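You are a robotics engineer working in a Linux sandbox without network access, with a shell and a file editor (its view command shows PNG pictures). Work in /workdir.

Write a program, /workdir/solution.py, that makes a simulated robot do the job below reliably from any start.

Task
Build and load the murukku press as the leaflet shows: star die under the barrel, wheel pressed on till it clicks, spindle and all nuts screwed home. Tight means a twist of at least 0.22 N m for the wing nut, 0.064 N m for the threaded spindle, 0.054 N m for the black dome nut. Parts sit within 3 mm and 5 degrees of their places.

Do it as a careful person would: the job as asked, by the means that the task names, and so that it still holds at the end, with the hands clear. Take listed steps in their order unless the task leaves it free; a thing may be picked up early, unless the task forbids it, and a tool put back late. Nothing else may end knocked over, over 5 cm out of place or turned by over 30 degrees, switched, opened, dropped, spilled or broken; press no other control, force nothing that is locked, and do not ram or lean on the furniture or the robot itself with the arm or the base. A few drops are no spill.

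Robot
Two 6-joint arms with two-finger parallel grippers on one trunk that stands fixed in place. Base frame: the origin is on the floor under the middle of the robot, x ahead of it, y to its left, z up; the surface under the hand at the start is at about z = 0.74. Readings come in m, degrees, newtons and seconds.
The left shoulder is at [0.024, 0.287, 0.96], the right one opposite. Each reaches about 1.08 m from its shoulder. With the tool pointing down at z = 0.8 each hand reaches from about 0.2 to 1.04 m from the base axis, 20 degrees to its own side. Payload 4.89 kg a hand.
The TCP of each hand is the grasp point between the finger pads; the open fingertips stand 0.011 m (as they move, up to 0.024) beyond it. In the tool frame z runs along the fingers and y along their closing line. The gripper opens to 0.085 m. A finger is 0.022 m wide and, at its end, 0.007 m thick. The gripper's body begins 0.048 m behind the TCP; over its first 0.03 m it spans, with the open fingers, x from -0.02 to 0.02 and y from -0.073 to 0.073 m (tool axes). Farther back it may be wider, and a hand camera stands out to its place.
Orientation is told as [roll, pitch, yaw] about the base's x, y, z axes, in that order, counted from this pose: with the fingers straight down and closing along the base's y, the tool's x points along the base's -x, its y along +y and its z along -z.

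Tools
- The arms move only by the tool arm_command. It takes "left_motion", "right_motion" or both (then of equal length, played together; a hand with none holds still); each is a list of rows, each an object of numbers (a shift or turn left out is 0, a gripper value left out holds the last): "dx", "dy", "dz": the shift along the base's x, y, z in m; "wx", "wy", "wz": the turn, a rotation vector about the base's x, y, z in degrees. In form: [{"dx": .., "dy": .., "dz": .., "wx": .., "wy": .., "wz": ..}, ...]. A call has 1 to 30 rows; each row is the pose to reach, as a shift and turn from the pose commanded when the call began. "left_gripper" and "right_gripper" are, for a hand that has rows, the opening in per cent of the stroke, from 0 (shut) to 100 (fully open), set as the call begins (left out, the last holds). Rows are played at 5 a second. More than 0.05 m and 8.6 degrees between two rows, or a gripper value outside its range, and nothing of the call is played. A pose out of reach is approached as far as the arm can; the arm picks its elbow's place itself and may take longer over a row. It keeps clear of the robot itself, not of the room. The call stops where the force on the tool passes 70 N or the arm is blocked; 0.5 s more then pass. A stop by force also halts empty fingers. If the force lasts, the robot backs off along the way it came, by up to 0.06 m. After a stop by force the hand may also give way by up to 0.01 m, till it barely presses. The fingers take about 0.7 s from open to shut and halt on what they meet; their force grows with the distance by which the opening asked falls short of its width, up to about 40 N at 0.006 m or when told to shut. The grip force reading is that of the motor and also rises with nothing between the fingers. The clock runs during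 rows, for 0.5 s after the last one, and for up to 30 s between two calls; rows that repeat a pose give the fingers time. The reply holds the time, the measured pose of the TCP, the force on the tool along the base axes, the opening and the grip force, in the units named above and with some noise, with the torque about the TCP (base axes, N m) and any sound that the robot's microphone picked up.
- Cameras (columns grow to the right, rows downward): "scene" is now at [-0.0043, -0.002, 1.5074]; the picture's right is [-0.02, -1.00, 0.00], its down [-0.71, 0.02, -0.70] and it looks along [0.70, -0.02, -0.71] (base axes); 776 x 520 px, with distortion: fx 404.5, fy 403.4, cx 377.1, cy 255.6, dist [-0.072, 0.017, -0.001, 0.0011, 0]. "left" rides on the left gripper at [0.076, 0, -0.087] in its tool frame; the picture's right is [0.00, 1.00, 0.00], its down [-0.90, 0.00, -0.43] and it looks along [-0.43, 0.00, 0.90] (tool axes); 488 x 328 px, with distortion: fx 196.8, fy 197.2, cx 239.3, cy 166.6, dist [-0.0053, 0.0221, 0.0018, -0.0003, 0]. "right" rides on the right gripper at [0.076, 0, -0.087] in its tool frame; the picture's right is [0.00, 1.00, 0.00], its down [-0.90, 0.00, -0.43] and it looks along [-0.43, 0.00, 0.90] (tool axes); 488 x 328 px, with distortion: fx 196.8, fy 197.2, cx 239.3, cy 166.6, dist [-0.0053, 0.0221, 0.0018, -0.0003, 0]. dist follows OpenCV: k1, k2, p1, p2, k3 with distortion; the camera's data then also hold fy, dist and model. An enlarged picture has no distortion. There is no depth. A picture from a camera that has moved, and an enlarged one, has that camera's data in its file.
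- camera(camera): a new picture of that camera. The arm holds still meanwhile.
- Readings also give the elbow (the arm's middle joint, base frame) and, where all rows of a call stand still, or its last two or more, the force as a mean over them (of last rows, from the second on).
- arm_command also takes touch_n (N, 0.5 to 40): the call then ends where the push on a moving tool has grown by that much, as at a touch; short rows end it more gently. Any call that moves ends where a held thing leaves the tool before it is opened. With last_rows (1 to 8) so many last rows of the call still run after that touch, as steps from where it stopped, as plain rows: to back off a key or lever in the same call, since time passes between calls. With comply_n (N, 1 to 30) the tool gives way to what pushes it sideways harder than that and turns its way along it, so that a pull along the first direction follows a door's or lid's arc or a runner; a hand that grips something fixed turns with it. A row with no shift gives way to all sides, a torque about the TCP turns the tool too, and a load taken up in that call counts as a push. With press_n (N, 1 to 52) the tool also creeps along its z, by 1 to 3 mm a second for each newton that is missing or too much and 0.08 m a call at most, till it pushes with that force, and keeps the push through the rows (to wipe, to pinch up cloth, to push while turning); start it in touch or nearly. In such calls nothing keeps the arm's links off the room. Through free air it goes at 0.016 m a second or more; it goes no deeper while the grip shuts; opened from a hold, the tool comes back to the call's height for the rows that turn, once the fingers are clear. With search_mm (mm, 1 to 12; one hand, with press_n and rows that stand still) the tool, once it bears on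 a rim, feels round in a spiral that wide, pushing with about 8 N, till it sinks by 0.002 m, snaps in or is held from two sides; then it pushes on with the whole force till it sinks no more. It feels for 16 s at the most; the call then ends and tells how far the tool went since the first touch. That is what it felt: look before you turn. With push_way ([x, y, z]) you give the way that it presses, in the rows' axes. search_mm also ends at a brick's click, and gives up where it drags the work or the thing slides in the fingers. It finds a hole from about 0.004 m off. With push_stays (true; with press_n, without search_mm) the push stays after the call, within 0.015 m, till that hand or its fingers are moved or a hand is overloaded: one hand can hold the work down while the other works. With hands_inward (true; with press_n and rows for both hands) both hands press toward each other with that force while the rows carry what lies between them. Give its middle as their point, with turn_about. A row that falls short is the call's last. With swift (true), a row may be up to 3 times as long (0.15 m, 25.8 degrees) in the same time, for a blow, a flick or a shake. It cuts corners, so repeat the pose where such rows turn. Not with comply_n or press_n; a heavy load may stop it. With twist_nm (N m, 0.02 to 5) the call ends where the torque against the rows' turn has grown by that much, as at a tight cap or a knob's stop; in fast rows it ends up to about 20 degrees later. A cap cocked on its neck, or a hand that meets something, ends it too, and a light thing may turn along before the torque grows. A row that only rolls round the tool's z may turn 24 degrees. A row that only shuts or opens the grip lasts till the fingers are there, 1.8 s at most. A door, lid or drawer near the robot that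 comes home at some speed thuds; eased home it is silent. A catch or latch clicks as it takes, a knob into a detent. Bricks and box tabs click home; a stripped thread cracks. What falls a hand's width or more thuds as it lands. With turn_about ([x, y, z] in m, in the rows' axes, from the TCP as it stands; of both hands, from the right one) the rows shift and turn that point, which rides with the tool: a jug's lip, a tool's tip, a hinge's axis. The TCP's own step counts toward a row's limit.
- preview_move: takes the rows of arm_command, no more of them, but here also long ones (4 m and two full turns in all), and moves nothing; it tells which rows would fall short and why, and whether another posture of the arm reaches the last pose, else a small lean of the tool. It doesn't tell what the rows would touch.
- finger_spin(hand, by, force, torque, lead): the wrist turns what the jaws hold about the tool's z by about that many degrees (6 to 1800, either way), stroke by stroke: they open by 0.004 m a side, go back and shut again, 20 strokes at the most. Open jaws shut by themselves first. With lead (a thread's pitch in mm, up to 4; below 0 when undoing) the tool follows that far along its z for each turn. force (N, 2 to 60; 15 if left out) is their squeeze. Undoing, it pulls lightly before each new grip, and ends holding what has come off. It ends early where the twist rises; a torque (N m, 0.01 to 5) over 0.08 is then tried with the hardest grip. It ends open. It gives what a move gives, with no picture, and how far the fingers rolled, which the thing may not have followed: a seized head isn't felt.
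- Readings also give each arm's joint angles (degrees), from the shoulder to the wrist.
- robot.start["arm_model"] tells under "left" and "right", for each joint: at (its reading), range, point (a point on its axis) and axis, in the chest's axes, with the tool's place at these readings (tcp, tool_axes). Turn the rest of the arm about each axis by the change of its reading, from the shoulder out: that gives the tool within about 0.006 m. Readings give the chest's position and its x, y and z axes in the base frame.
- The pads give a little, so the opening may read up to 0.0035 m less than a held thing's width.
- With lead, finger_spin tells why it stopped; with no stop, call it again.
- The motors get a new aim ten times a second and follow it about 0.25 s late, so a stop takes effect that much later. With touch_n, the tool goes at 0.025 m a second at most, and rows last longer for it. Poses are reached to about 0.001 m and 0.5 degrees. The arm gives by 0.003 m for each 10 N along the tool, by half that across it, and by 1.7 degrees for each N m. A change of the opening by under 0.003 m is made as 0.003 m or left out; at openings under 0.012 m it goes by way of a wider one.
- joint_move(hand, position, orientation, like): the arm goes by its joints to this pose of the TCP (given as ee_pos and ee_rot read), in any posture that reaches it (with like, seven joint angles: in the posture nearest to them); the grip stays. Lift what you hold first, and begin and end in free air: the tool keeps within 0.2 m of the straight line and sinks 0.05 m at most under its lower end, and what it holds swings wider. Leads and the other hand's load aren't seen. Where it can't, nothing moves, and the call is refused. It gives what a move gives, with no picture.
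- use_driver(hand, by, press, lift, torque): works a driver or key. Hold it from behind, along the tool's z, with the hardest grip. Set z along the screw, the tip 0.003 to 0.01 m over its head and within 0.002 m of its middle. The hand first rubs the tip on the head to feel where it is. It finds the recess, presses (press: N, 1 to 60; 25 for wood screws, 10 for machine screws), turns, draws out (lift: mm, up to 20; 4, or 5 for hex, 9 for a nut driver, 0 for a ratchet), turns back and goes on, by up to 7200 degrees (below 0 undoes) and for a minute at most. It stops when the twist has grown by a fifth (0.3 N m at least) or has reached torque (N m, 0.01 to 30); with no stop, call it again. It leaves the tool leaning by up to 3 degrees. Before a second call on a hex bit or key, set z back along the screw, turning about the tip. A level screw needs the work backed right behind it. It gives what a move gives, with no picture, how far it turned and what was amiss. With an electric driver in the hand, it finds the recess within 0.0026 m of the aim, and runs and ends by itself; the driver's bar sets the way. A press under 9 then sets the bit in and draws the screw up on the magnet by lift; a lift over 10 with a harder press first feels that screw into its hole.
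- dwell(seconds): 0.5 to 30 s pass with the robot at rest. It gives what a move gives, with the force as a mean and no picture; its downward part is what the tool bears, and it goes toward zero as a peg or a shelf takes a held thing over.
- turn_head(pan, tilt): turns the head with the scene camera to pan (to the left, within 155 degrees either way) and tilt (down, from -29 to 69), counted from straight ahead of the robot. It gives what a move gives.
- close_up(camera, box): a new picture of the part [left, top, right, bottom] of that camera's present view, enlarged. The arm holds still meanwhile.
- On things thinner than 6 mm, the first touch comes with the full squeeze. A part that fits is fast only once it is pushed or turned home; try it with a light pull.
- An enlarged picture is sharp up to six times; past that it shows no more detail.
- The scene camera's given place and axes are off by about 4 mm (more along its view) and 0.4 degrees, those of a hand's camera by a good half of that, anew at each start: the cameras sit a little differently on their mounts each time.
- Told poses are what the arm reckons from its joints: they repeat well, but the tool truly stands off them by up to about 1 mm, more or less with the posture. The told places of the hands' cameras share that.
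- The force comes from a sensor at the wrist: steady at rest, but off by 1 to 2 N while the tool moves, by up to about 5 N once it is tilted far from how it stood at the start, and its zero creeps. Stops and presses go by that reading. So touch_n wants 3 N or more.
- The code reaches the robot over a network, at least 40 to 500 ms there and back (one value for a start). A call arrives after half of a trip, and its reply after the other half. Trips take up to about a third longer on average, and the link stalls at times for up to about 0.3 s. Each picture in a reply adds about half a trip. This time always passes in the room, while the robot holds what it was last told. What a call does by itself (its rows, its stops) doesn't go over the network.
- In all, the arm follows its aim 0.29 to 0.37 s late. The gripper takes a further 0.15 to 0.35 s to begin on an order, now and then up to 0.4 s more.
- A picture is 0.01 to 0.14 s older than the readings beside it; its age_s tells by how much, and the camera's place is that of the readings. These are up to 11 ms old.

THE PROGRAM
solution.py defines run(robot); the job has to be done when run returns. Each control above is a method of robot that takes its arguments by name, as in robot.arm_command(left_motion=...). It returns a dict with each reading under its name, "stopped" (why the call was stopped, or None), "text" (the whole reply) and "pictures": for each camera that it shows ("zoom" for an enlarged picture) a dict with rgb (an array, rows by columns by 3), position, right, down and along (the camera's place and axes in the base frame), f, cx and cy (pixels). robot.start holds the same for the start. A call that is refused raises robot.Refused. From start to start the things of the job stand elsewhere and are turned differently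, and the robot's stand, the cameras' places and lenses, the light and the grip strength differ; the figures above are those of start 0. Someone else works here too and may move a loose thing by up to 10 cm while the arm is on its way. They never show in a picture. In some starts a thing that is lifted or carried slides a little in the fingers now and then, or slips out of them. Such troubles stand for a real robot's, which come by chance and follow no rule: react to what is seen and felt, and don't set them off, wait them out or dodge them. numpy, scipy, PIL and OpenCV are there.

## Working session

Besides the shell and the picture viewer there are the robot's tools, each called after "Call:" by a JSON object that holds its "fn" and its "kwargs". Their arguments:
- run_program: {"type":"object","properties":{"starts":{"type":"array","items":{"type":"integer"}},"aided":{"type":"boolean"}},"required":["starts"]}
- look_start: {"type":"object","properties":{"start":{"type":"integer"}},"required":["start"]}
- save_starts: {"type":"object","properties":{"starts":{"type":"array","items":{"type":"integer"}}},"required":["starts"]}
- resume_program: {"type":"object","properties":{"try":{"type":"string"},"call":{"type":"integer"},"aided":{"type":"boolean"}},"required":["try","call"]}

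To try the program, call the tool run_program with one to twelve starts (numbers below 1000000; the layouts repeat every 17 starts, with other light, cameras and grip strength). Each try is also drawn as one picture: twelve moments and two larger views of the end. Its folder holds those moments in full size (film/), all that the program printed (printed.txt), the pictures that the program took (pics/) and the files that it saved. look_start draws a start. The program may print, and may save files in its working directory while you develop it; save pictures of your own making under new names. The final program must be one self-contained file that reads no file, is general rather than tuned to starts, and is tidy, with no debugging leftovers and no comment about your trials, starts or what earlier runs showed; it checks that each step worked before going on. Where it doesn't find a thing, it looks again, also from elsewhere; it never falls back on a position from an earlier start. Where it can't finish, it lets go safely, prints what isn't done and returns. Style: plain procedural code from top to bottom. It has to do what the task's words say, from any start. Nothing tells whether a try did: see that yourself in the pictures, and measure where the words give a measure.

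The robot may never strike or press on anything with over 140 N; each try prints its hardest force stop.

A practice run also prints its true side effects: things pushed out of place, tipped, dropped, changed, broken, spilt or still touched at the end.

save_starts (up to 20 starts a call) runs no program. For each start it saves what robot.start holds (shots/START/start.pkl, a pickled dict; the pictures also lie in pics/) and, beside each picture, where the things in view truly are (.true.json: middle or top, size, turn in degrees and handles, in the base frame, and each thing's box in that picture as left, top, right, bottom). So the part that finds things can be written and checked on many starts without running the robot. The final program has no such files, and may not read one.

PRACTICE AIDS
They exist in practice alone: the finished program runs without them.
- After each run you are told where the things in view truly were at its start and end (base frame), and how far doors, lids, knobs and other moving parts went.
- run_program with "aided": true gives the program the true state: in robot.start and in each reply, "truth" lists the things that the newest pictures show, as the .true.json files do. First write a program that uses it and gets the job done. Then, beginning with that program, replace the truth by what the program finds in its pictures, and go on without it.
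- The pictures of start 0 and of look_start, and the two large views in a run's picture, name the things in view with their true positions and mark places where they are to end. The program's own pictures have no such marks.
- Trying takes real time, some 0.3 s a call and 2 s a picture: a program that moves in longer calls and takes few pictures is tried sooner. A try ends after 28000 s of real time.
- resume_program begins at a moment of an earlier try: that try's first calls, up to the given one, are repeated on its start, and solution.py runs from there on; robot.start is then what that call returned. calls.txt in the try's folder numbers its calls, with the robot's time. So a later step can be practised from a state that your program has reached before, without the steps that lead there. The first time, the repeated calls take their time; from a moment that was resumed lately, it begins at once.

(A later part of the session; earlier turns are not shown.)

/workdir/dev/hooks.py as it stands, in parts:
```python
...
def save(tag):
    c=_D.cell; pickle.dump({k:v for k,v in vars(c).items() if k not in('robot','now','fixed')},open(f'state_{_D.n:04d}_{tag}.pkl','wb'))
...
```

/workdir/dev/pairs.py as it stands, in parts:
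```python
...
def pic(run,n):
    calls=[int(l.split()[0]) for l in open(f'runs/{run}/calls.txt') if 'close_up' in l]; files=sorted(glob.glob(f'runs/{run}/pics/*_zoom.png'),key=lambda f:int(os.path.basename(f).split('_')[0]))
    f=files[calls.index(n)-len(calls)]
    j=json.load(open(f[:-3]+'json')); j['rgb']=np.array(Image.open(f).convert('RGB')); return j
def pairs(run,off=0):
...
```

```bash
cd /workdir && cat src/f_move.py; W=170 dev/lg 044_start33 '===== washer' | grep -v fit_tumbled | head -70
```

```text
# ---------------------------------------------------------------- moving

class Trouble(Exception):
    """Something didn't go as it should."""


class DeadEnd(Trouble):
    """Trouble that another try won't mend."""


PARKED = {"left": shift(0.42, 0.55, 1.12) @ DOWN, "right": shift(0.42, -0.55, 1.12) @ DOWN}
ROW_KEYS = ("dx", "dy", "dz", "wx", "wy", "wz")
AMPLE, ARM_GIVE, LEEWAY = 20 * MM, 0.3 * MM, 12


def tool_of(cell, hand):
    T = shift(*cell.now[hand + "_ee_pos"])
    T[:3, :3] = Rotation.from_euler("xyz", cell.now[hand + "_ee_rot"], degrees=True).as_matrix()
    return T @ DOWN


def width_of(cell, hand):
    return cell.now[hand + "_width"]


def play(cell, hand, poses, width=None, **options):
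    """One call of the arm through these poses; gives the reason for a stop, if there was one."""
    start = cell.aim[hand]
    rows = (np.r_[pose[:3, 3] - start[:3, 3], turn_between(start, pose)] for pose in poses)
    options[hand + "_motion"] = [dict(zip(ROW_KEYS, map(float, row))) for row in rows]
    if width is not None:
        options[hand + "_gripper"] = float(np.interp(width / MM, (0, 20.8, 43.2, 85.3), (0, 25, 50, 100)))
    try:
        cell.now = cell.robot.arm_command(**options)
    except cell.robot.Refused as refusal:
        cell.aim[hand] = tool_of(cell, hand)
        raise Trouble(f"a move was refused ({refusal})")
    cell.heard += str(cell.now.get("heard") or "")
    if cell.held and "left the tool" in cell.now["text"]:
        cell.held.lost = True
    tool = tool_of(cell, hand)
    short = "out of reach" in cell.now["text"] and np.linalg.norm(tool[:3, 3] - poses[-1][:3, 3]) > 2 * MM
    if cell.now["stopped"] or short or "search_mm" in options:
        cell.aim[hand] = tool
    elif "press_n" in options:
        cell.aim[hand] = moved_to(poses[-1], (*poses[-1][:2, 3], tool[2, 3] - ARM_GIVE * options["press_n"]))
    else:
        cell.aim[hand] = poses[-1]
    return cell.now["stopped"]


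def follow(cell, hand, poses, width=None, **options):
    for first in range(0, len(poses), 30):
        stop = play(cell, hand, poses[first:first + 30], None if first else width, **options)
        if stop:
            return stop
    return None


def part_way(A, B, share):
    return shift(*share * (B[:3, 3] - A[:3, 3])) @ turned_about(A, A[:3, 3], share * turn_between(A, B))


def straight(A, B, step, degrees=6):
    """Poses along the straight way from A to B."""
    count = int(max(np.linalg.norm(B[:3, 3] - A[:3, 3]) / step, np.linalg.norm(turn_between(A, B)) / degrees)) + 1
    return [part_way(A, B, share) for share in np.arange(1, count + 1) / count]


def slide(cell, hand, *goals, step=12 * MM, **options):
    """Moves straight to each of the goals in turn."""
    corners = [cell.aim[hand], *goals]
    return follow(cell, hand, [pose for A, B in zip(corners, goals) for pose in straight(A, B, step) + [B]], **options)


def set_width(cell, hand, width):
    play(cell, hand, [cell.aim[hand]], width)


def obstacles(cell, without=()):
    clouds = [apply(thing.pose, KINDS[thing.name].cloud) for thing in cell.things if not any(
        thing is other for other in without)]
    return cKDTree(np.concatenate([cell.fixed] + clouds), balanced_tree=False, compact_nodes=False)


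def clearance(cell, tree, hand, tool, width, load=np.zeros((0, 3))):
    """The room to spare round the arm, its gripper and the points of its load; below 0 it won't do."""
    q = joints_for(hand, tool, LEEWAY)
    if q is None:
        return -1.0
    frames = arm_frames(hand, q)
    elbow, wrist, centre = (T[:3, 3] for T in frames[1:4])
    side = frames[0][:3, 1] * (1 if hand == "right" else -1)
    knee = wrist + WRIST_SIDE * side
    links = [(elbow, wrist), (wrist - 0.02 * side, knee), (knee + 0.2 * (knee - centre), centre),
             (centre - 0.02 * tool[:3, 2], centre + 0.07 * tool[:3, 2])]
    groups = [(apply(tool, np.concatenate([apply(frame, FINGER_POINTS) for frame in finger_frames(width)])), 1.6 * MM),
              (apply(tool, BODY_POINTS), 9 * MM), (apply(tool, load), 1.6 * MM),
              (np.concatenate([between(a, b, 0.03) for a, b in links]), 60 * MM)]
    room = min(np.min(points[:, 2] - ground(cell, points, margin), initial=1) - margin for points, margin in groups)
    for points, margin in groups:
        if room > 0 and len(points):
            room = min(room, tree.query(points, distance_upper_bound=margin + min(room, AMPLE))[0].min() - margin)
    return min(room, AMPLE)


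def leg(hand, A, B):
    """Poses close together from A to B, turning as the joints would, and straight if the arm's reach allows."""
    start, end = joints_for(hand, A, LEEWAY), joints_for(hand, B, LEEWAY)
    count = int(max(np.linalg.norm(B[:3, 3] - A[:3, 3]) / (10 * MM), np.abs(end - start).sum() / 3.4)) + 1
    shares = np.arange(1, count + 1) / count
    swung = [arm_frames(hand, start + share * (end - start))[-1] for share in shares]
    direct = [moved_to(T, A[:3, 3] + share * (B[:3, 3] - A[:3, 3])) for T, share in zip(swung, shares)]
    return direct if all(joints_for(hand, T) is not None for T in direct[::3]) else swung


def raised(hand, tool, height, front=None):
    """The tool at this height, drawn back to the front line if one is given, and as far as its reach needs."""
    home = unit((sided(hand, shift(*SHOULDER))[:3, 3] - tool[:3, 3]) * (1, 1, 0))
    x, y, _ = tool[:3, 3]
    poses = (moved_to(tool, (min(x, front or x), y, height) + back * home) for back in np.arange(0, 0.2, 0.02))
    return next((pose for pose in poses if joints_for(hand, pose) is not None), tool)


def rows_along(start, legs, pace=1.0):
    """Thins the poses of the legs out to rows, with a pause at each corner."""
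    rows = [start]
    for poses in legs:
        for pose, after in zip(poses, poses[1:]):
            if (np.linalg.norm(after[:3, 3] - rows[-1][:3, 3]) > 40 * MM * pace
                    or np.linalg.norm(turn_between(rows[-1], after)) > 7 * pace):
                rows.append(pose)
        rows += [poses[-1]] * 2
    return rows[1:]


def travel(cell, hand, goal, width=None):
    """Takes the hand, with what it holds, to the goal by the shortest way that keeps clear of everything."""
    other = HANDS[hand == "left"]
    if goal is not PARKED[hand] and np.linalg.norm(tool_of(cell, other)[:3, 3] - PARKED[other][:3, 3]) > 0.02:
        travel(cell, other, PARKED[other])
    start, held = tool_of(cell, hand), cell.held if cell.held and cell.held.hand == hand else None
    if joints_for(hand, start, LEEWAY) is None or joints_for(hand, goal, LEEWAY) is None:
        raise Trouble("a pose is out of reach")
    tree = obstacles(cell, [held.thing] if held else [])
    load = apply(inverse(held.grasp), KINDS[held.thing.name].sparse) if held else np.zeros((0, 3))
    opening = max(width_of(cell, hand), width or 0)
    ends = min(clearance(cell, tree, hand, pose, opening, load) for pose in (start, goal))
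    routes = [[start, goal]]
    for rise in (0, 0.03, 0.07, 0.12, 0.18):
        height, front = max(start[2, 3], goal[2, 3]) + rise, cell.base[0, 3] - 0.16
        up, over = (raised(hand, pose, height) for pose in (start, goal))
        before = [raised(hand, pose, height, front) for pose in (start, goal)]
        routes += [[start, up, over, goal], [start, up, *before, over, goal]]
    best = (np.inf, None)
    for route in routes:
        corners = [B for A, B in zip([None] + route, route) if A is None or not np.allclose(A, B, atol=1e-5)]
        cost = sum(np.linalg.norm(B[:3, 3] - A[:3, 3]) + 0.02 for A, B in zip(corners, corners[1:]))
        legs = [leg(hand, A, B) for A, B in zip(corners, corners[1:])] if cost < best[0] else []
        for pose in itertools.chain(*legs):
            room = clearance(cell, tree, hand, pose, opening, load)
            cost += np.inf if room < min(ends - MM, 0) else 0.1 * (1 - max(room, 0) / AMPLE) ** 2
            if cost >= best[0]:
                break
        best = min(best, (cost, legs), key=lambda pair: pair[0])
    if best[1] is None:
        raise Trouble("there is no clear way for the arm")
    pace = 0.5 if held and KINDS[held.thing.name].give else 1
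    stop = follow(cell, hand, rows_along(start, best[1], pace), width) if best[1] else None
    if stop:
        raise Trouble(f"the arm was stopped on its way ({stop})")
    cell.aim[hand] = part_way(cell.aim[hand], tool_of(cell, hand), 0.5)


[377|981s] ===== washer
[382|994s] locate inspect washer [ -19.9 -210.1 11.1] tilt 0.9 dir -167 yaw -0 share 0.81 moved 10.8mm 0.9deg 0.2s
[382|994s] plan right 0.87 [ -27.1 -208.4 38.3] tilt 164.2 dir -14 yaw 165 -> [ -7. 58. 175.3] tilt 165.0 dir 0 yaw -180
[384|1003s] locate pick washer [ -20. -210.1 11.1] tilt 0.9 dir -168 yaw -0 share 0.75 moved 0.0mm 0.0deg 0.1s
[385|1003s] > arm r 12 {'touch_n': 5} [ -27.1 -208.9 37.9] [ 0.7 -15.7 -15.4] F [0.4 0.4 0.9] T [-0.08 0.07 -0.02] w 33.9 0.0 
[386|1007s] > arm r 12 {'touch_n': 3} [ -25.2 -208.5 30.7] [ 0.7 -15.7 -15.4] F [ 0.2 -0.2 1.1] T [0.03 0.06 0.02] w 33.9 0.0 
[387|1010s] > arm r 1 {'gripper': 0.0} [ -25.2 -208.5 30.7] [ 0.7 -15.7 -15.4] F [ 0.2 -0.1 1.3] T [0.01 0.07 0.02] w 19.2 36.1 
[390|1019s] TROUBLE the fingers don't hold the washer 
[391|1019s] > arm r 1 {'gripper': 31.92} [ -5.7 57.3 214.8] [ 0.1 -15. 0. ] F [ 0.2 -0.5 0.8] T [0.05 0.05 0.02] w 26.9 0.0 heard: thud
[396|1028s] locate inspect washer [ -17. -212.7 1.2] tilt 0.3 dir 132 yaw -0 share 0.19 moved 4.2mm 0.2deg 0.3s
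[420|1106s] press [-60. -68. 2.] tilt 0.1 dir 131 yaw -0
[424|1113s] locate inspect washer [-48.8 -77.2 2.1] tilt 0.1 dir 36 yaw -0 share 0.28 moved 14.6mm 0.1deg 0.3s
[424|1113s] press [-60. -88. 2.] tilt 0.1 dir 131 yaw -0
[428|1130s] locate inspect washer [-48.9 -78.9 2.1] tilt 0.1 dir -83 yaw -0 share 0.28 moved 14.5mm 0.2deg 0.2s
[428|1130s] press [-60. -48. 6.] tilt 0.1 dir 131 yaw -0
[432|1147s] locate inspect washer [-49. -49.3 2. ] tilt 0.1 dir 87 yaw -0 share 0.28 moved 11.3mm 0.1deg 0.2s
[436|1160s] locate inspect washer [-46.6 -25.8 12.1] tilt 64.1 dir -1 yaw -0 share 0.62 moved 12.9mm 64.1deg 0.2s
[474|1266s] locate inspect washer [ -19.5 -265.1 10.5] tilt 1.0 dir -170 yaw -0 share 0.82 moved 10.2mm 1.0deg 0.2s
[474|1266s] plan right 0.93 [ -27. -265.2 37.6] tilt 164.0 dir 1 yaw 180 -> [ -7. 58. 175.3] tilt 165.0 dir 0 yaw -180
[476|1274s] locate pick washer [ -19. -265.2 10.5] tilt 1.0 dir -170 yaw -0 share 0.75 moved 0.6mm 0.0deg 0.1s
[477|1274s] > arm r 12 {'touch_n': 5} [ -26.1 -264.8 37. ] [ 0.4 -15.8 -0.3] F [ 0.6 -0.5 0.8] T [0.03 0.09 0.01] w 33.6 0.2 
[478|1278s] > arm r 12 {'touch_n': 3} [ -23.9 -265.2 30. ] [ 0.4 -15.8 -0.3] F [-0.1 0.5 0.6] T [-0.09 -0.01 -0.03] w 33.6 0.0 
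[479|1281s] > arm r 1 {'gripper': 0.0} [ -24. -265.1 30. ] [ 0.4 -15.8 -0.3] F [0.1 0.5 0.7] T [-0.09 0. -0.02] w 19.8 36.6 
[483|1290s] slid 0.0 0.69 0.69
[483|1290s] base off [0.08 0.17 0.16]
[484|1290s] > arm r 7 {'touch_n': 12} [ -4.1 57.8 187.6] [ -0.2 -15. -0.2] F [0.6 0.1 0.8] T [-0.02 0.09 -0.01] w 19.8 36.1 
[485|1293s] > arm r 6 {'touch_n': 4} [ -4.2 57.6 174.6] [ -0.2 -15. -0.2] F [ 0.6 -0.1 1.1] T [ 0.01 0.1 -0.01] w 19.8 36.5 
[486|1296s] > arm r 1 {'gripper': 31.92} [ -4.2 57.6 174.5] [ -0.2 -15. 0.3] F [ 0.6 -0.3 1.4] T [ 0.04 0.11 -0.01] w 27.5 0.0 
[491|1304s] locate seated washer [ 0.8 58.1 148.4] tilt 1.7 dir -3 yaw 0 share 0.64 moved 0.9mm 1.7deg 0.2s
[491|1304s] seated? washer share 0.64 colour 0.94 brass 0.00 [0.85 0.08 0.39] 1.8
[491|1304s] ===== washer
[515|1373s] press [-60. -68. 2.] tilt 0.1 dir 131 yaw -0
[519|1380s] locate inspect washer [-49.3 -78.1 2.8] tilt 0.1 dir 173 yaw -0 share 0.30 moved 15.0mm 0.1deg 0.2s
[519|1380s] press [-60. 100. 2.] tilt 0.1 dir 131 yaw -0
[524|1403s] locate inspect washer [-49.1 99. 0.8] tilt 0.1 dir 122 yaw -0 share 0.24 moved 11.0mm 0.0deg 0.3s
[524|1403s] press [-60. -88. 2.] tilt 0.1 dir 131 yaw -0
[529|1428s] locate inspect washer [-49.1 -86. 1.8] tilt 0.1 dir 131 yaw -0 share 0.28 moved 11.2mm 0.0deg 0.4s
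[563|1521s] TROUBLE the washer isn't to be found 
```

```bash
cd /workdir && ls runs/044_start33 | head -30; ls runs/044_start33/pics | sed -n '100,150p' | tr '\n' ' '; cat dev/x3.py; cat src/e_find.py
```

```text
calls.txt
film
film.png
fit_0002_001_calibrate_-.jpg
fit_0005_002_calibrate_-.jpg
fit_0008_003_find_base_-.jpg
fit_0008_004_find_base_-.jpg
fit_0010_005_find_base_-.jpg
fit_0023_006_measure_base_-.jpg
fit_0040_007_measure_base_-.jpg
fit_0044_008_inspect_catchpan.jpg
fit_0044_009_read_tab_catchpan.jpg
fit_0044_010_read_tab_catchpan.jpg
fit_0044_011_read_tab_catchpan.jpg
fit_0044_012_read_tab_catchpan.jpg
fit_0046_013_pick_catchpan.jpg
fit_0072_014_inspect_catchpan.jpg
fit_0072_015_read_tab_catchpan.jpg
fit_0072_016_read_tab_catchpan.jpg
fit_0072_017_read_tab_catchpan.jpg
fit_0072_018_read_tab_catchpan.jpg
fit_0072_019_inspect_catchpan.jpg
fit_0074_020_pick_catchpan.jpg
fit_0078_021_inspect_catchpan.jpg
fit_0078_022_fit_tumbled_catchpan.jpg
fit_0078_023_fit_tumbled_catchpan.jpg
fit_0078_024_fit_tumbled_catchpan.jpg
fit_0078_025_fit_tumbled_catchpan.jpg
fit_0078_026_fit_tumbled_catchpan.jpg
fit_0078_027_fit_tumbled_catchpan.jpg
108_zoom.png 109_zoom.json 109_zoom.png 111_zoom.json 111_zoom.png 112_zoom.json 112_zoom.png 115_zoom.json 115_zoom.png 117_zoom.json 117_zoom.png 119_zoom.json 119_zoom.png 122_zoom.json 122_zoom.png 126_zoom.json 126_zoom.png 135_zoom.json 135_zoom.png 137_zoom.json 137_zoom.png 139_zoom.json 139_zoom.png 143_zoom.json 143_zoom.png 146_zoom.json 146_zoom.png 158_zoom.json 158_zoom.png 161_zoom.json 161_zoom.png 164_zoom.json 164_zoom.png 166_zoom.json 166_zoom.png 169_zoom.json 169_zoom.png 172_zoom.json 172_zoom.png 175_zoom.json 175_zoom.png 182_zoom.json 182_zoom.png 184_zoom.json 184_zoom.png 187_zoom.json 187_zoom.png 189_zoom.json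 189_zoom.png 192_zoom.json 192_zoom.png exec(open('/workdir/dev/pairs.py').read().split('def pairs')[0])
def ups(run,lo,hi): return [int(l.split()[0]) for l in open(f'runs/{run}/calls.txt') if 'close_up' in l and lo<=int(l.split()[0])<=hi]
ims=[]
for run,lo,hi in (('044_start48',172,198),('044_start47',183,215)):
    ns=ups(run,lo,hi); print(ns)
    for n in ns:
        im=cv2.resize(pic(run,n)['rgb'],(400,268)); cv2.putText(im,f'{run[-2:]}:{n}',(5,20),0,0.6,(255,255,0),2); ims.append(im)
while len(ims)%4: ims.append(ims[0]*0)
Image.fromarray(np.vstack([np.hstack(ims[i:i+4]) for i in range(0,len(ims),4)])).save('v/m.png')
# ---------------------------------------------------------------- finding the parts in pictures

# Colours as log(red / green), log(blue / green) and log(brightness), each relative to the mat's.
COLOURS = {"mat": [(0, 0, 0), (0, 0, -0.35), (0, 0, 0.5)], "wood": [(0.14, -0.57, 0.25), (0.14, -0.55, -0.3)],
           "green": [(-0.66, -0.57, 0.2), (-0.6, -0.55, -0.5), (-0.4, -0.48, 0.6)],
           "red": [(0.8, -0.36, -0.4), (1.1, -0.3, -1.2)],
           "steel": [(-0.15, -0.28, 0.3), (-0.15, -0.28, 1.0)], "black": [(-0.13, -0.22, -0.8), (-0.1, -0.2, -1.5)],
           "brass": [(0.1, -1.1, 0.5), (0.3, -1.05, -0.6), (-0.1, -0.9, 1.1)], "dough": [(0.02, -0.68, 0.85)]}
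MAT_HUE = np.array([0.17, 0.25])
LIFT = 35 * MM


def colour_mask(view, colour):
    if "colours" not in view:
        tone = np.log(cv2.GaussianBlur(view["rgb"].astype(np.float32), (0, 0), 1) + 4)
        hues = np.dstack([tone[..., 0] - tone[..., 1], tone[..., 2] - tone[..., 1], tone[..., 1]])
        mat = np.linalg.norm(hues[..., :2] - MAT_HUE, axis=2) < 0.15
        hues -= np.median(hues[mat], 0) if mat.mean() > 0.05 else np.r_[MAT_HUE, np.median(hues[..., 2]) - 0.25]
        far = [np.min([np.sum(((hues - np.float32(tint)) * np.float32((1.4, 1, 0.3))) ** 2, 2) for tint in tints], 0)
               for tints in COLOURS.values()]
        view["colours"] = np.argmin(far, 0)
    return view["colours"] == list(COLOURS).index(colour)


def in_picture(view, points, border=0.0):
    pixels = project(view, points)
    return np.all((pixels > border) & (pixels < np.array(view["rgb"].shape[1::-1]) - 1 - border), -1)


def covered(view, blocks):
    """The pixels that these (shape, pose) pairs take up."""
    mask = np.zeros(view["rgb"].shape[:2], np.uint8)
    for shape, pose in blocks:
        for solid in shape:
            if "loops" in solid:
                local = apply(inverse(view["eye"]) @ pose, np.concatenate(solid["loops"]))
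                if local[:, 2].min() > 0.01:
                    corners = view["centre"] + view["f"] * local[:, :2] / local[:, 2:]
                    cv2.fillConvexPoly(mask, cv2.convexHull(np.round(corners).astype(np.int32)), 1)
    return mask


def disc(view, point, size):
    across = int(size / pixel_size(view, point)) | 1
    return cv2.getStructuringElement(cv2.MORPH_ELLIPSE, (across, across))


def colour_share(views, part, pose, colour=None):
    """How much of the part's outline, as far as it is in sight, is filled with its own or this colour."""
    points, right, seen = apply(pose, part.sparse), 0, 1
    for view in views:
        inside, shown = covered(view, [(part.shape, pose)]), np.zeros(view["rgb"].shape[:2], np.uint8)
        for pixel in project(view, points[in_sight(view["blocks"], points, view["eye"][:3, 3])]):
            cv2.circle(shown, pixel.astype(int).tolist(), int(3 * MM / pixel_size(view, points[0])) + 1, 1, -1)
        right += np.sum(inside & shown & colour_mask(view, colour or part.colour))
        seen += np.sum(inside & shown)
    return right / seen


def prepared(views, part, point):
    """Shiny ridges are smoothed over, so that only the outline of a ridged part is left."""
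    if not part.ridged:
        return views
    return [view | {"tone": cv2.GaussianBlur(cv2.morphologyEx(view["tone"], cv2.MORPH_CLOSE, disc(view, point, 5 * MM)),
                                             (0, 0), 1)} for view in views]


def on_board(cell, points, border=0.0):
    flat = apply(inverse(cell.base), points)[..., :2]
    return np.all((flat > BOARD_LOW + border) & (flat < BOARD_HIGH - border), -1)


def ground(cell, points, margin=0.0):
    return cell.base[2, 3] - BOARD_THICKNESS * ~on_board(cell, points, -margin)


def resting(cell, part, point, rotation):
    """The part, so turned, with its middle over the point and its lowest spot on the ground."""
    pose = shift(*point) @ rotation @ shift(*-part.middle)
    points = apply(pose, part.sparse)
    return shift(z=np.max(ground(cell, points) - points[:, 2])) @ pose


def resting_poses(cell, part, point, step):
    """The ways in which the part may lie at this point: flat, or leaning over the board's edge."""
    outs = [out for out in np.array([X, -X, Y, -Y]) @ cell.base[:3, :3].T
            if on_board(cell, point - part.radius * out) and not on_board(cell, point + 12 * MM * out)]
    poses = []
    for tilt in part.rests:
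        for yaw in range(0, 360 if tilt % 180 else part.spin or 1, step):
            rotation = turn(Z, yaw) @ turn(X, tilt)
            poses.append(resting(cell, part, point, rotation))
            for out in outs:
                beyond = next(spot for spot in point + MM * np.outer(range(0, 20, 2), out)
                              if not on_board(cell, spot - 3 * MM * out))
                leaning = [resting(cell, part, beyond, turn(np.cross(Z, out), lean) @ rotation) for lean in range(6, 30, 2)]
                poses.append(min(leaning, key=lambda pose: apply(pose, part.middle)[2]))
    return poses


def tumbled_poses(cell, part, point):
    """The part at this point, turned every way and raised clear of the ground."""
    step = 15 if part.radius > 20 * MM else 20
    poses = [resting(cell, part, point, turn(Z, yaw) @ turn(X, tilt) @ turn(Z, roll - np.sign(90 - tilt) * yaw))
             for tilt in range(0, 181, step) for roll in range(0, part.spin or 1, step + 10)
             for yaw in np.linspace(0, 360, int(360 / step * np.sin(np.radians(tilt))) + 1, endpoint=False)]
    return [shift(z=max(point[2] - apply(pose, part.middle)[2], 0)) @ pose for pose in poses]


def settled(cell, part, pose):
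    """The pose with the small errors in its height and slope taken out; None unless it lies on level ground."""
    facing = -part.faces[:, :3] @ pose[2, :3]
    foot = part.faces[np.argmax(facing / -(part.faces @ np.r_[part.middle, 1])), :3]
    down, middle = pose[:3, :3] @ foot, apply(pose, part.middle)
    level = resting(cell, part, middle, aligned(moved_to(pose, (0, 0, 0)), down, -Z))
    points = apply(level, part.sparse)
    feet = points[points[:, 2] < points[:, 2].min() + 0.5 * MM]
    near = angle(down, -Z) < 5 and np.linalg.norm(apply(level, part.middle) - middle) < 3 * MM
    return level if near and np.all(feet[:, 2] - ground(cell, feet) < MM) else None


def flipped(part, pose):
    return pose @ turned_about(np.eye(4), part.middle, X, 180)


def blobs(cell, view, colour, heights):
    """Patches of this colour that nothing known explains: (point at each of the heights, area in square mm)."""
    centre = at_height(view, np.array(view["rgb"].shape[1::-1]) / 2, cell.base[2, 3])
    known = view["blocks"] + scenery(cell) + [(LEAFLET_ROOM, cell.leaflet @ shift(-10 * MM))]
    mask = colour_mask(view, colour) > cv2.dilate(covered(view, known), disc(view, centre, 9 * MM))
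    mask = cv2.morphologyEx(mask.astype(np.uint8), cv2.MORPH_CLOSE, disc(view, centre, 4 * MM))
    flat = apply(inverse(cell.base), at_height(view, np.c_[columns, rows], cell.base[2, 3] + 5 * MM))[:, :2]
    mask[rows, columns] = np.all((flat > AREA_LOW) & (flat < AREA_HIGH), 1)
    mask = cv2.morphologyEx(mask, cv2.MORPH_OPEN, disc(view, centre, 3 * MM))
    _, _, stats, middles = cv2.connectedComponentsWithStats(mask)
    return [(point, area * (pixel_size(view, point) / MM) ** 2) for height in heights
            for point, area in zip(at_height(view, middles[1:], cell.base[2, 3] + height * MM), stats[1:, 4])]


def the_press(cell):
    """The press as far as it is built, as (shape, pose) pairs."""
    return [(BASE, cell.base)] + [(KINDS[thing.name].shape, thing.pose) for thing in cell.things if thing.fitted]


def scenery(cell, without=None):
    """All that is known to stand on the table, as (shape, pose) pairs."""
    return [(BASE, cell.base), (HOLDERS, cell.base), (LEAFLET, cell.leaflet)] + [
        (KINDS[thing.name].shape, thing.pose) for thing in cell.things if thing is not without]


def candidates(cell, views, name):
    """Fits of the part at all the unexplained patches of its colour: (quality, pose), best first.
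    A standing sleeve mirrors the mat, so that only its top shows."""
    part, heights = KINDS[name], (10, 80) if name == "sleeve" else (10,)
    size = np.prod(np.sort(np.ptp(part.cloud, axis=0))[1:]) / MM ** 2
    patches = sorted((patch for view in views for patch in blobs(cell, view, part.colour, heights)), key=lambda p: -p[1])
    tried, found = [], []
    for point, area in patches:
        seeing = [view for view in views if in_picture(view, point, 5)]
        if area < 0.07 * size or not seeing or any(np.linalg.norm(point - other) < 12 * MM for other in tried):
            continue
        tried.append(point)
        doubt = np.clip(max(0.8 * part.radius / MM, 0.6 * np.sqrt(area)), 14, 36)
        pose, _, share = locate(prepared(seeing, part, point), part.shape, resting_poses(cell, part, point, 15),
                                grid(doubt, doubt, 3, 1.5), 1.3 * MM, 3, (3, 3, 1.5, 6, 6, 6))
        found.append((share * min(colour_share(seeing, part, pose) / part.fill, 1), pose))
    return sorted(found, key=lambda pair: -pair[0])


def loose(name, pose):
    return SimpleNamespace(name=name, pose=pose, fitted=False, placed=False, lift=LIFT)


def middle_of(thing):
    return apply(thing.pose, KINDS[thing.name].middle)


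def missing(cell, name):
    return KINDS[name].count - sum(thing.name == name for thing in cell.things)


def forget(cell, thing):
    cell.things = [other for other in cell.things if other is not thing]


def add_thing(cell, thing):
    """Notes a part if one of its kind is missing, no other is in its place and it wasn't sought there in vain."""
    taken = [middle_of(other) for other in cell.things] + [point for name, point in cell.mistaken if name == thing.name]
    if missing(cell, thing.name) and all(np.linalg.norm(point - middle_of(thing)) > 14 * MM for point in taken):
        cell.things.append(thing)


def spot_parts(cell, views):
    """Finds the loose parts in the pictures: on their holders, then anywhere. For those that don't show
    clearly, what was known before counts for more than a faint likeness."""
    before, faint = [thing for thing in cell.things if not thing.fitted], []
    cell.things = [thing for thing in cell.things if thing.fitted]
    for name, part in KINDS.items():
        for home in (cell.base @ shift(*MM * np.array(home)) for home in part.homes):
            seeing = [view for view in views if in_picture(view, apply(home, part.middle), 10)]
            if seeing and missing(cell, name):
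                pose, _, share = locate(seeing, part.shape, [home], grid(3, 3, 0, 1), MM, 1, (2, 2, 1, 1, 1, 2))
                if share > 0.45:
                    add_thing(cell, loose(name, pose))
    for name in sorted(KINDS, key=lambda name: -KINDS[name].radius * (0.8 if name == "barrel" else 1)):
        for quality, pose in candidates(cell, views, name) if missing(cell, name) else ():
            if quality > 0.42:
                add_thing(cell, loose(name, pose))
            elif quality > 0.15:
                faint.append((quality, loose(name, pose)))
    for thing in before + [thing for _, thing in sorted(faint, key=lambda pair: -pair[0])]:
        add_thing(cell, thing)
```

```bash
cd /workdir && cat > dev/mont.py <<'E'
import sys
exec(open('/workdir/dev/pairs.py').read().split('def pairs')[0])
run,lo,hi=sys.argv[1],int(sys.argv[2]),int(sys.argv[3])
ns=[int(l.split()[0]) for l in open(f'runs/{run}/calls.txt') if 'close_up' in l and lo<=int(l.split()[0])<=hi]
print(ns); ims=[]
for n in ns:
    im=cv2.resize(pic(run,n)['rgb'],(640,430)); cv2.putText(im,f'{n}',(5,20),0,0.6,(255,255,0),2); ims.append(im)
k=3 if len(ims)>4 else 2
while len(ims)%k: ims.append(ims[0]*0)
Image.fromarray(np.vstack([np.hstack(ims[i:i+k]) for i in range(0,len(ims),k)])).save('v/m.png')
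E
python3 dev/mont.py 044_start33 409 420; sed -n '388,392p' runs/044_start33/calls.txt | cut -c1-400; grep -n '^\[39[01]|' runs/044_start33/log.txt | cut -c1-300
```

```text
388 1012.2 s close_up
389 1014.7 s arm_command
390 1018.6 s arm_command
391 1020.5 s arm_command
392 1022.5 s arm_command
270:[390|1019s] TROUBLE the fingers don't hold the washer 
271:[391|1019s]    > arm r 1 {'gripper': 31.92} [ -5.7  57.3 214.8] [  0.1 -15.    0. ] F [ 0.2 -0.5  0.8] T [0.05 0.05 0.02] w 26.9 0.0 heard: thudTraceback (most recent call last):
  File "/workdir/dev/mont.py", line 2, in <module>
    exec(open('/workdir/dev/pairs.py').read().split('def pairs')[0])
    ~~~~^^^^^^^^^^^^^^^^^^^^^^^^^^^^^^^^^^^^^^^^^^^^^^^^^^^^^^^^^^^^
  File "<string>", line 1, in <module>
  File "<string>", line 3, in <module>
  File "/workdir/dev/mont.py", line 2, in <module>
    exec(open('/workdir/dev/pairs.py').read().split('def pairs')[0])
    ~~~~^^^^^^^^^^^^^^^^^^^^^^^^^^^^^^^^^^^^^^^^^^^^^^^^^^^^^^^^^^^^
  File "<string>", line 1, in <module>
  File "<string>", line 3, in <module>
ImportError: cannot import name 'mont' from 'mont' (consider renaming '/workdir/dev/mont.py' if it has the same name as a library you intended to import)
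```

View /workdir/v/m.png

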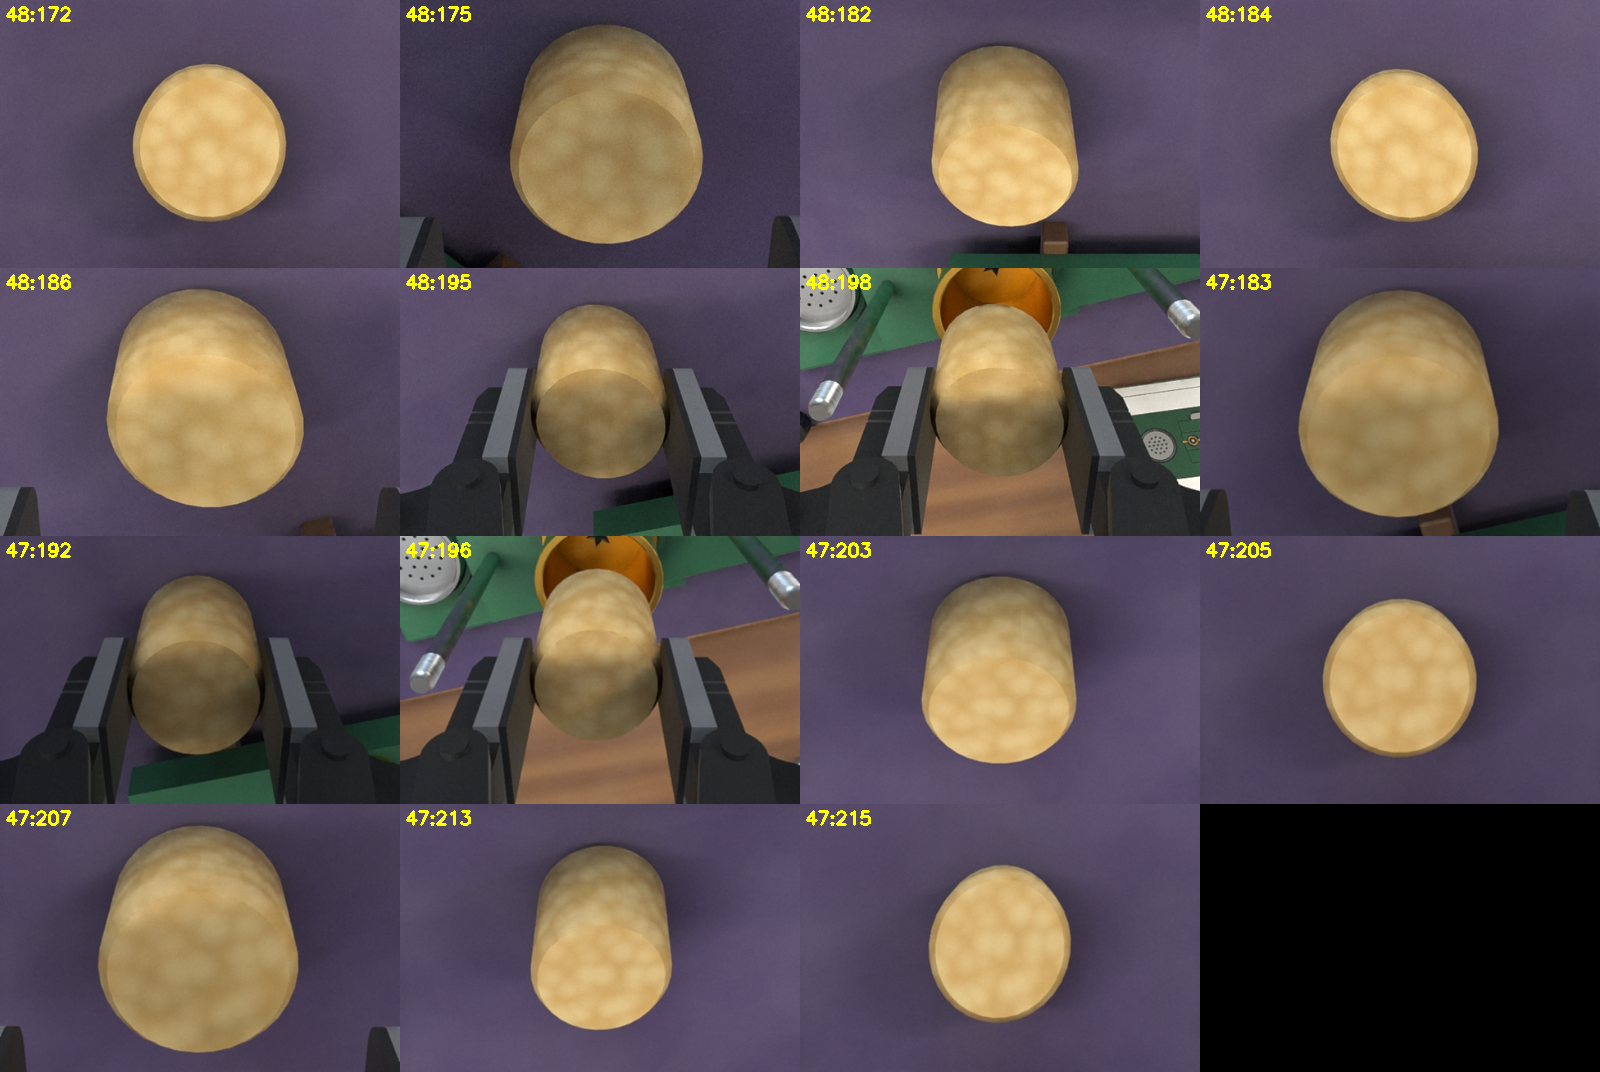

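```bash
cd /workdir && mv dev/mont.py dev/ups.py; ls -la dev/__pycache__ | head; grep -n 'mont' dev/*.py | head -20; head -c 900 dev/pairs.py
```

```text
dev/ev.py:37:if allims: mont([i for i,n in allims[:36]],[n for i,n in allims[:36]],cols=6,size=(280,188))
dev/fev.py:19:if A: mont([i for i,n in A[:24]],[n for i,n in A[:24]],cols=4,size=(400,268))
dev/fm.py:1:"fm.py run pattern... : montage of fit pictures"
dev/fm.py:3:sys.path.insert(0,'/workdir/dev'); from mont import mont
dev/fm.py:11:mont(ims,names,cols=min(len(ims),3 if len(ims)<10 else 4),size=(488,327) if len(ims)<10 else (400,268)); print(len(ims))
dev/lib.py:3:from mont import mont
exec(open('/workdir/dev/lib.py').read())
import re,os
from PIL import Image
def pic(run,n):
    calls=[int(l.split()[0]) for l in open(f'runs/{run}/calls.txt') if 'close_up' in l]; files=sorted(glob.glob(f'runs/{run}/pics/*_zoom.png'),key=lambda f:int(os.path.basename(f).split('_')[0]))
    f=files[calls.index(n)-len(calls)]
    j=json.load(open(f[:-3]+'json')); j['rgb']=np.array(Image.open(f).convert('RGB')); return j
def pairs(run,off=0):
    st=sorted(glob.glob(f'runs/{run}/state_*.pkl'))[0]; c=SimpleNamespace(**pickle.load(open(st,'rb'))); last=None; hand='left'; w=0
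    for l in open(f'runs/{run}/log.txt'):
        m=re.search(r'> arm ([lr]) .* w ([\d.]+)',l)
        if m: hand={'l':'left','r':'right'}[m[1]]; w=float(m[2])*MM
        m=re.match(r'\[(\d+)\|.*locate in_fingers (.*?) \[(.*?)\] tilt (\S+) dir (\S+) yaw (\S+)',l)
        if m:
            n=int(m[1])+off; name=m[2].replals: cannot access 'dev/__pycache__': No such file or directory
```

```bash
cd /workdir && cat dev/fm.py; cat > dev/mont.py <<'E'
import numpy as np, cv2
from PIL import Image
def mont(ims,names=None,cols=3,size=(488,327),out='/workdir/v/m.png'):
    tiles=[]
    for k,im in enumerate(ims):
        im=cv2.resize(np.ascontiguousarray(np.array(im)[...,:3]).astype(np.uint8),size,interpolation=cv2.INTER_AREA)
        if names is not None: cv2.putText(im,str(names[k]),(4,16),0,0.5,(255,255,0),1)
        tiles.append(im)
    while len(tiles)%cols: tiles.append(tiles[0]*0)
    Image.fromarray(np.vstack([np.hstack(tiles[i:i+cols]) for i in range(0,len(tiles),cols)])).save(out)
E
python3 dev/ups.py 044_start33 409 420
```

```text
"fm.py run pattern... : montage of fit pictures"
import sys,glob,cv2,numpy as np
sys.path.insert(0,'/workdir/dev'); from mont import mont
r=glob.glob(f'/workdir/runs/{sys.argv[1]}*')[0]; ims=[];names=[]
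for p in sys.argv[2:]:
    for f in sorted(glob.glob(f'{r}/fit_*{p}*')+glob.glob(f'{r}/film/{p}*')+glob.glob(f'{r}/pics/{p}*png')):
        im=cv2.imread(f)[:,:,::-1]
        if 'fit_' in f:
            for k in range(im.shape[1]//488): ims.append(im[:,k*488:k*488+488]); names.append(f.split('/')[-1][4:-4])
        else: ims.append(im); names.append(f.split('/')[-1])
mont(ims,names,cols=min(len(ims),3 if len(ims)<10 else 4),size=(488,327) if len(ims)<10 else (400,268)); print(len(ims))
[409, 410, 413, 415, 418, 420]
```

View /workdir/v/m.png

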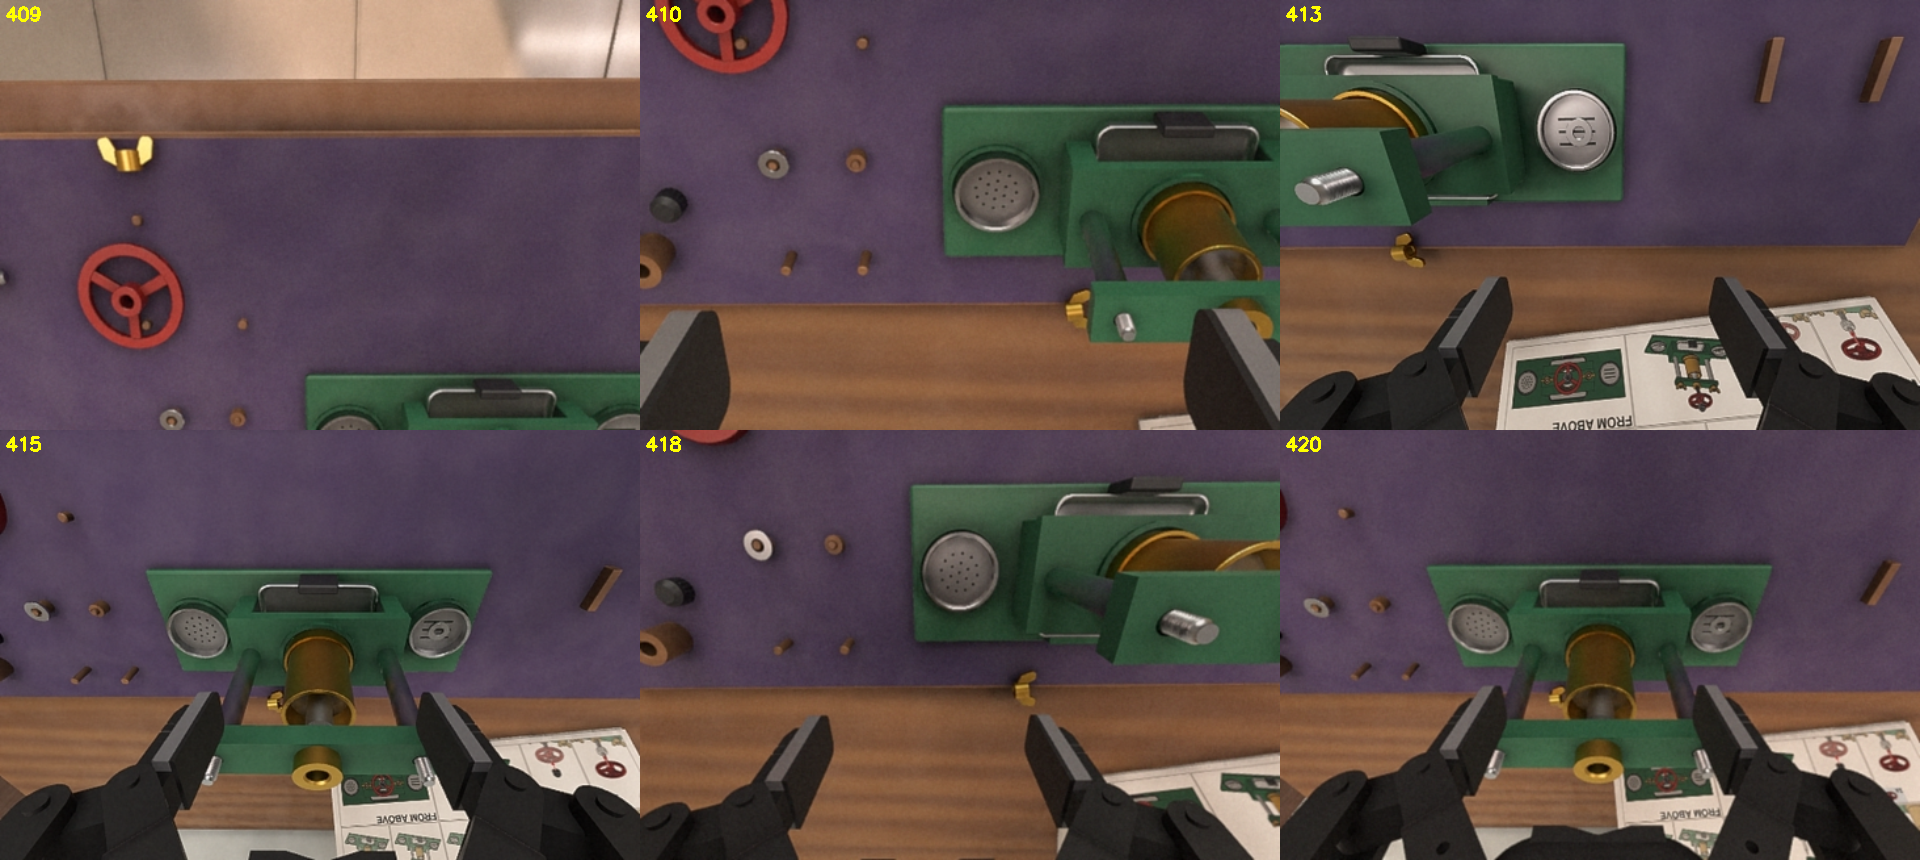

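```bash
cd /workdir && cat dev/m4.py | head -60; ls runs | tail -8; grep -v '> arm' runs/047*/log.txt | grep -v locate | tail -30 | cut -c1-200
```

```text
W=36.3
def dev_main(cell):
    h='right'; cell.aim[h]=T0=tool_of(cell,h); rng=np.random.default_rng(int.from_bytes(os.urandom(4),'big')); U=rng.uniform
    def go(w):
        play(cell,h,[cell.aim[h]],w*MM); return width_of(cell,h)/MM,cell.now[h+'_grasp_force'],bool(cell.now['stopped'])
    for yaw in (0,60):
        out=[]
        for i in range(12):
            G=T0@turn(Z,yaw+U(-3,3))@shift(U(-1,1)*MM,U(-.8,.8)*MM,U(-1,1)*MM)
            play(cell,h,[cell.aim[h]]*3+straight(cell.aim[h],G,0.02,8),53*MM)
            w,F,s=go(W); F=np.mean([F]+[cell.robot.dwell(seconds=0.5)[h+'_grasp_force'] for _ in range(2)]); out.append(f'{w:.1f}/{F:.1f}'+'!'*s)
        print(*out)
    go(53); slide(cell,h,shift(z=0.045)@T0)
    d=[t for t in cell.things if t.name=='dough'][0]; views_of(cell,d)
044_start33
044_start38
044_start47
044_start48
044_start52
045_start48
046_start48
047_start48
[206|585s]    > dwe r 0 {'seconds': 0.5} [-111.1  239.    42.8] [ 0.1  0.  46.7] F [-0.5 -0.2  1. ] T [ 0.04 -0.1   0.01] w 36.0 1.2 
[207|585s]    > dwe r 0 {'seconds': 0.5} [-111.1  239.    42.8] [ 0.1  0.  46.7] F [-0.4 -0.2  0.8] T [ 0.04 -0.09  0.02] w 35.6 1.3 
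[210|593s]    > dwe r 0 {'seconds': 0.5} [-110.2  239.1   42.2] [ 0.1 -0.1 43.4] F [-1.1 -0.4  0.8] T [ 0.07 -0.19  0.01] w 36.0 1.1 
[211|593s]    > dwe r 0 {'seconds': 0.5} [-110.2  239.    42.2] [ 0.1 -0.1 43.4] F [-1.3 -0.3  1.1] T [ 0.07 -0.2   0.01] w 36.0 0.7 
[214|600s]    > dwe r 0 {'seconds': 0.5} [-111.2  239.1   41.4] [ 0.1 -0.1 42.9] F [-0.3 -0.6  1.4] T [ 0.1  -0.06  0.01] w 36.4 0.9 
[215|600s]    > dwe r 0 {'seconds': 0.5} [-111.2  239.1   41.4] [ 0.1 -0.1 42.9] F [-0.3 -0.6  1.8] T [ 0.09 -0.07  0.01] w 36.4 0.6 
[218|608s]    > dwe r 0 {'seconds': 0.5} [-111.1  238.7   41.3] [ -0.2   0.1 -17.6] F [-0.8 -0.7  1.3] T [ 0.05 -0.11  0.01] w 36.0 1.5 
[219|608s]    > dwe r 0 {'seconds': 0.5} [-111.1  238.7   41.3] [ -0.2   0.1 -17.6] F [-0.8 -1.   1.1] T [ 0.11 -0.13  0.01] w 36.0 2.0 
[222|616s]    > dwe r 0 {'seconds': 0.5} [-110.2  238.8   42.6] [ -0.2   0.1 -12.2] F [-0.6 -0.6  1. ] T [ 0.09 -0.13  0.01] w 36.4 1.5 
[223|616s]    > dwe r 0 {'seconds': 0.5} [-110.2  238.8   42.6] [ -0.2   0.1 -12.2] F [-0.7 -0.4  1.4] T [ 0.07 -0.14  0.  ] w 36.4 1.2 
[226|623s]    > dwe r 0 {'seconds': 0.5} [-110.2  239.5   42.9] [ -0.2   0.1 -15.6] F [-0.3 -0.7  1.1] T [ 0.09 -0.08  0.01] w 35.2 2.5 
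[227|623s]    > dwe r 0 {'seconds': 0.5} [-110.2  239.6   42.9] [ -0.2   0.1 -15.6] F [-0.3 -0.7  1.2] T [ 0.1  -0.06  0.01] w 35.2 2.3 
[230|631s]    > dwe r 0 {'seconds': 0.5} [-110.   238.6   43.2] [ -0.2   0.1 -12.9] F [-0.4 -0.4  0.3] T [ 0.08 -0.07  0.01] w 36.4 0.9 
[231|631s]    > dwe r 0 {'seconds': 0.5} [-110.   238.6   43.2] [ -0.2   0.1 -12.9] F [ 0.  -0.3  0.4] T [ 0.05 -0.02  0.01] w 36.4 1.4 
[234|638s]    > dwe r 0 {'seconds': 0.5} [-110.8  239.4   41.5] [ -0.2   0.1 -16.4] F [ 0.  -0.6  1.7] T [ 0.1  -0.01  0.01] w 35.6 2.2 
[235|638s]    > dwe r 0 {'seconds': 0.5} [-110.8  239.4   41.5] [ -0.2   0.1 -16.4] F [-0.1 -1.   1.3] T [ 0.14 -0.04  0.01] w 35.6 1.3 
[238|646s]    > dwe r 0 {'seconds': 0.5} [-110.9  239.5   41.7] [ -0.2   0.1 -14.8] F [-0.2 -0.7  1.6] T [ 0.1  -0.06  0.01] w 35.6 1.9 
[239|646s]    > dwe r 0 {'seconds': 0.5} [-110.9  239.5   41.7] [ -0.2   0.1 -14.8] F [-0.2 -0.4  1.8] T [ 0.07 -0.06  0.02] w 35.6 1.8 
[242|653s]    > dwe r 0 {'seconds': 0.5} [-109.9  238.6   41.2] [ -0.2   0.1 -15.3] F [-0.3  0.3  0.7] T [-0.06 -0.05  0.02] w 36.0 1.0 
[243|653s]    > dwe r 0 {'seconds': 0.5} [-109.9  238.6   41.2] [ -0.2   0.1 -15.3] F [-0.2  0.1  0.8] T [-0.03 -0.05  0.02] w 36.0 1.4 
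[246|660s]    > dwe r 0 {'seconds': 0.5} [-109.9  239.3   42.3] [ -0.2   0.1 -12.7] F [-0.5 -0.7  1.2] T [ 0.08 -0.09  0.02] w 36.4 1.1 
[247|660s]    > dwe r 0 {'seconds': 0.5} [-109.9  239.3   42.3] [ -0.2   0.1 -12.7] F [-0.8 -0.6  1.1] T [ 0.08 -0.12  0.02] w 36.4 1.3 
[250|668s]    > dwe r 0 {'seconds': 0.5} [-110.   237.7   42.8] [ -0.2   0.1 -15.2] F [ 0.1 -0.6  0.5] T [0.05 0.02 0.01] w 35.2 1.4 
[251|668s]    > dwe r 0 {'seconds': 0.5} [-109.9  237.7   42.8] [ -0.2   0.1 -15.2] F [ 0.1 -0.7  0.4] T [0.08 0.02 0.01] w 35.2 2.0 
[254|676s]    > dwe r 0 {'seconds': 0.5} [-109.9  239.9   43. ] [ -0.2   0.1 -15.7] F [-0.1 -0.2  1.6] T [ 0.04 -0.04  0.01] w 36.0 1.7 
[255|676s]    > dwe r 0 {'seconds': 0.5} [-109.9  239.9   43. ] [ -0.2   0.1 -15.7] F [-0.5 -0.1  1.7] T [ 0.02 -0.1   0.01] w 36.0 1.4 
[258|683s]    > dwe r 0 {'seconds': 0.5} [-110.1  238.8   42.6] [ -0.2   0.1 -12.5] F [-0.7 -0.7  1. ] T [ 0.06 -0.1   0.02] w 36.4 1.4 
[259|683s]    > dwe r 0 {'seconds': 0.5} [-110.1  238.9   42.6] [ -0.2   0.1 -12.5] F [-0.7 -0.5  1.3] T [ 0.03 -0.1   0.01] w 36.4 1.1 
[262|690s]    > dwe r 0 {'seconds': 0.5} [-110.6  238.3   42.6] [ -0.2   0.1 -13. ] F [-0.5 -0.3  0. ] T [ 0.   -0.08  0.02] w 35.2 2.2 
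[263|690s]    > dwe r 0 {'seconds': 0.5} [-110.6  238.4   42.6] [ -0.2   0.1 -13. ] F [-0.6 -0.2  0.1] T [ 0.   -0.1   0.02] w 35.2 2.2 
```

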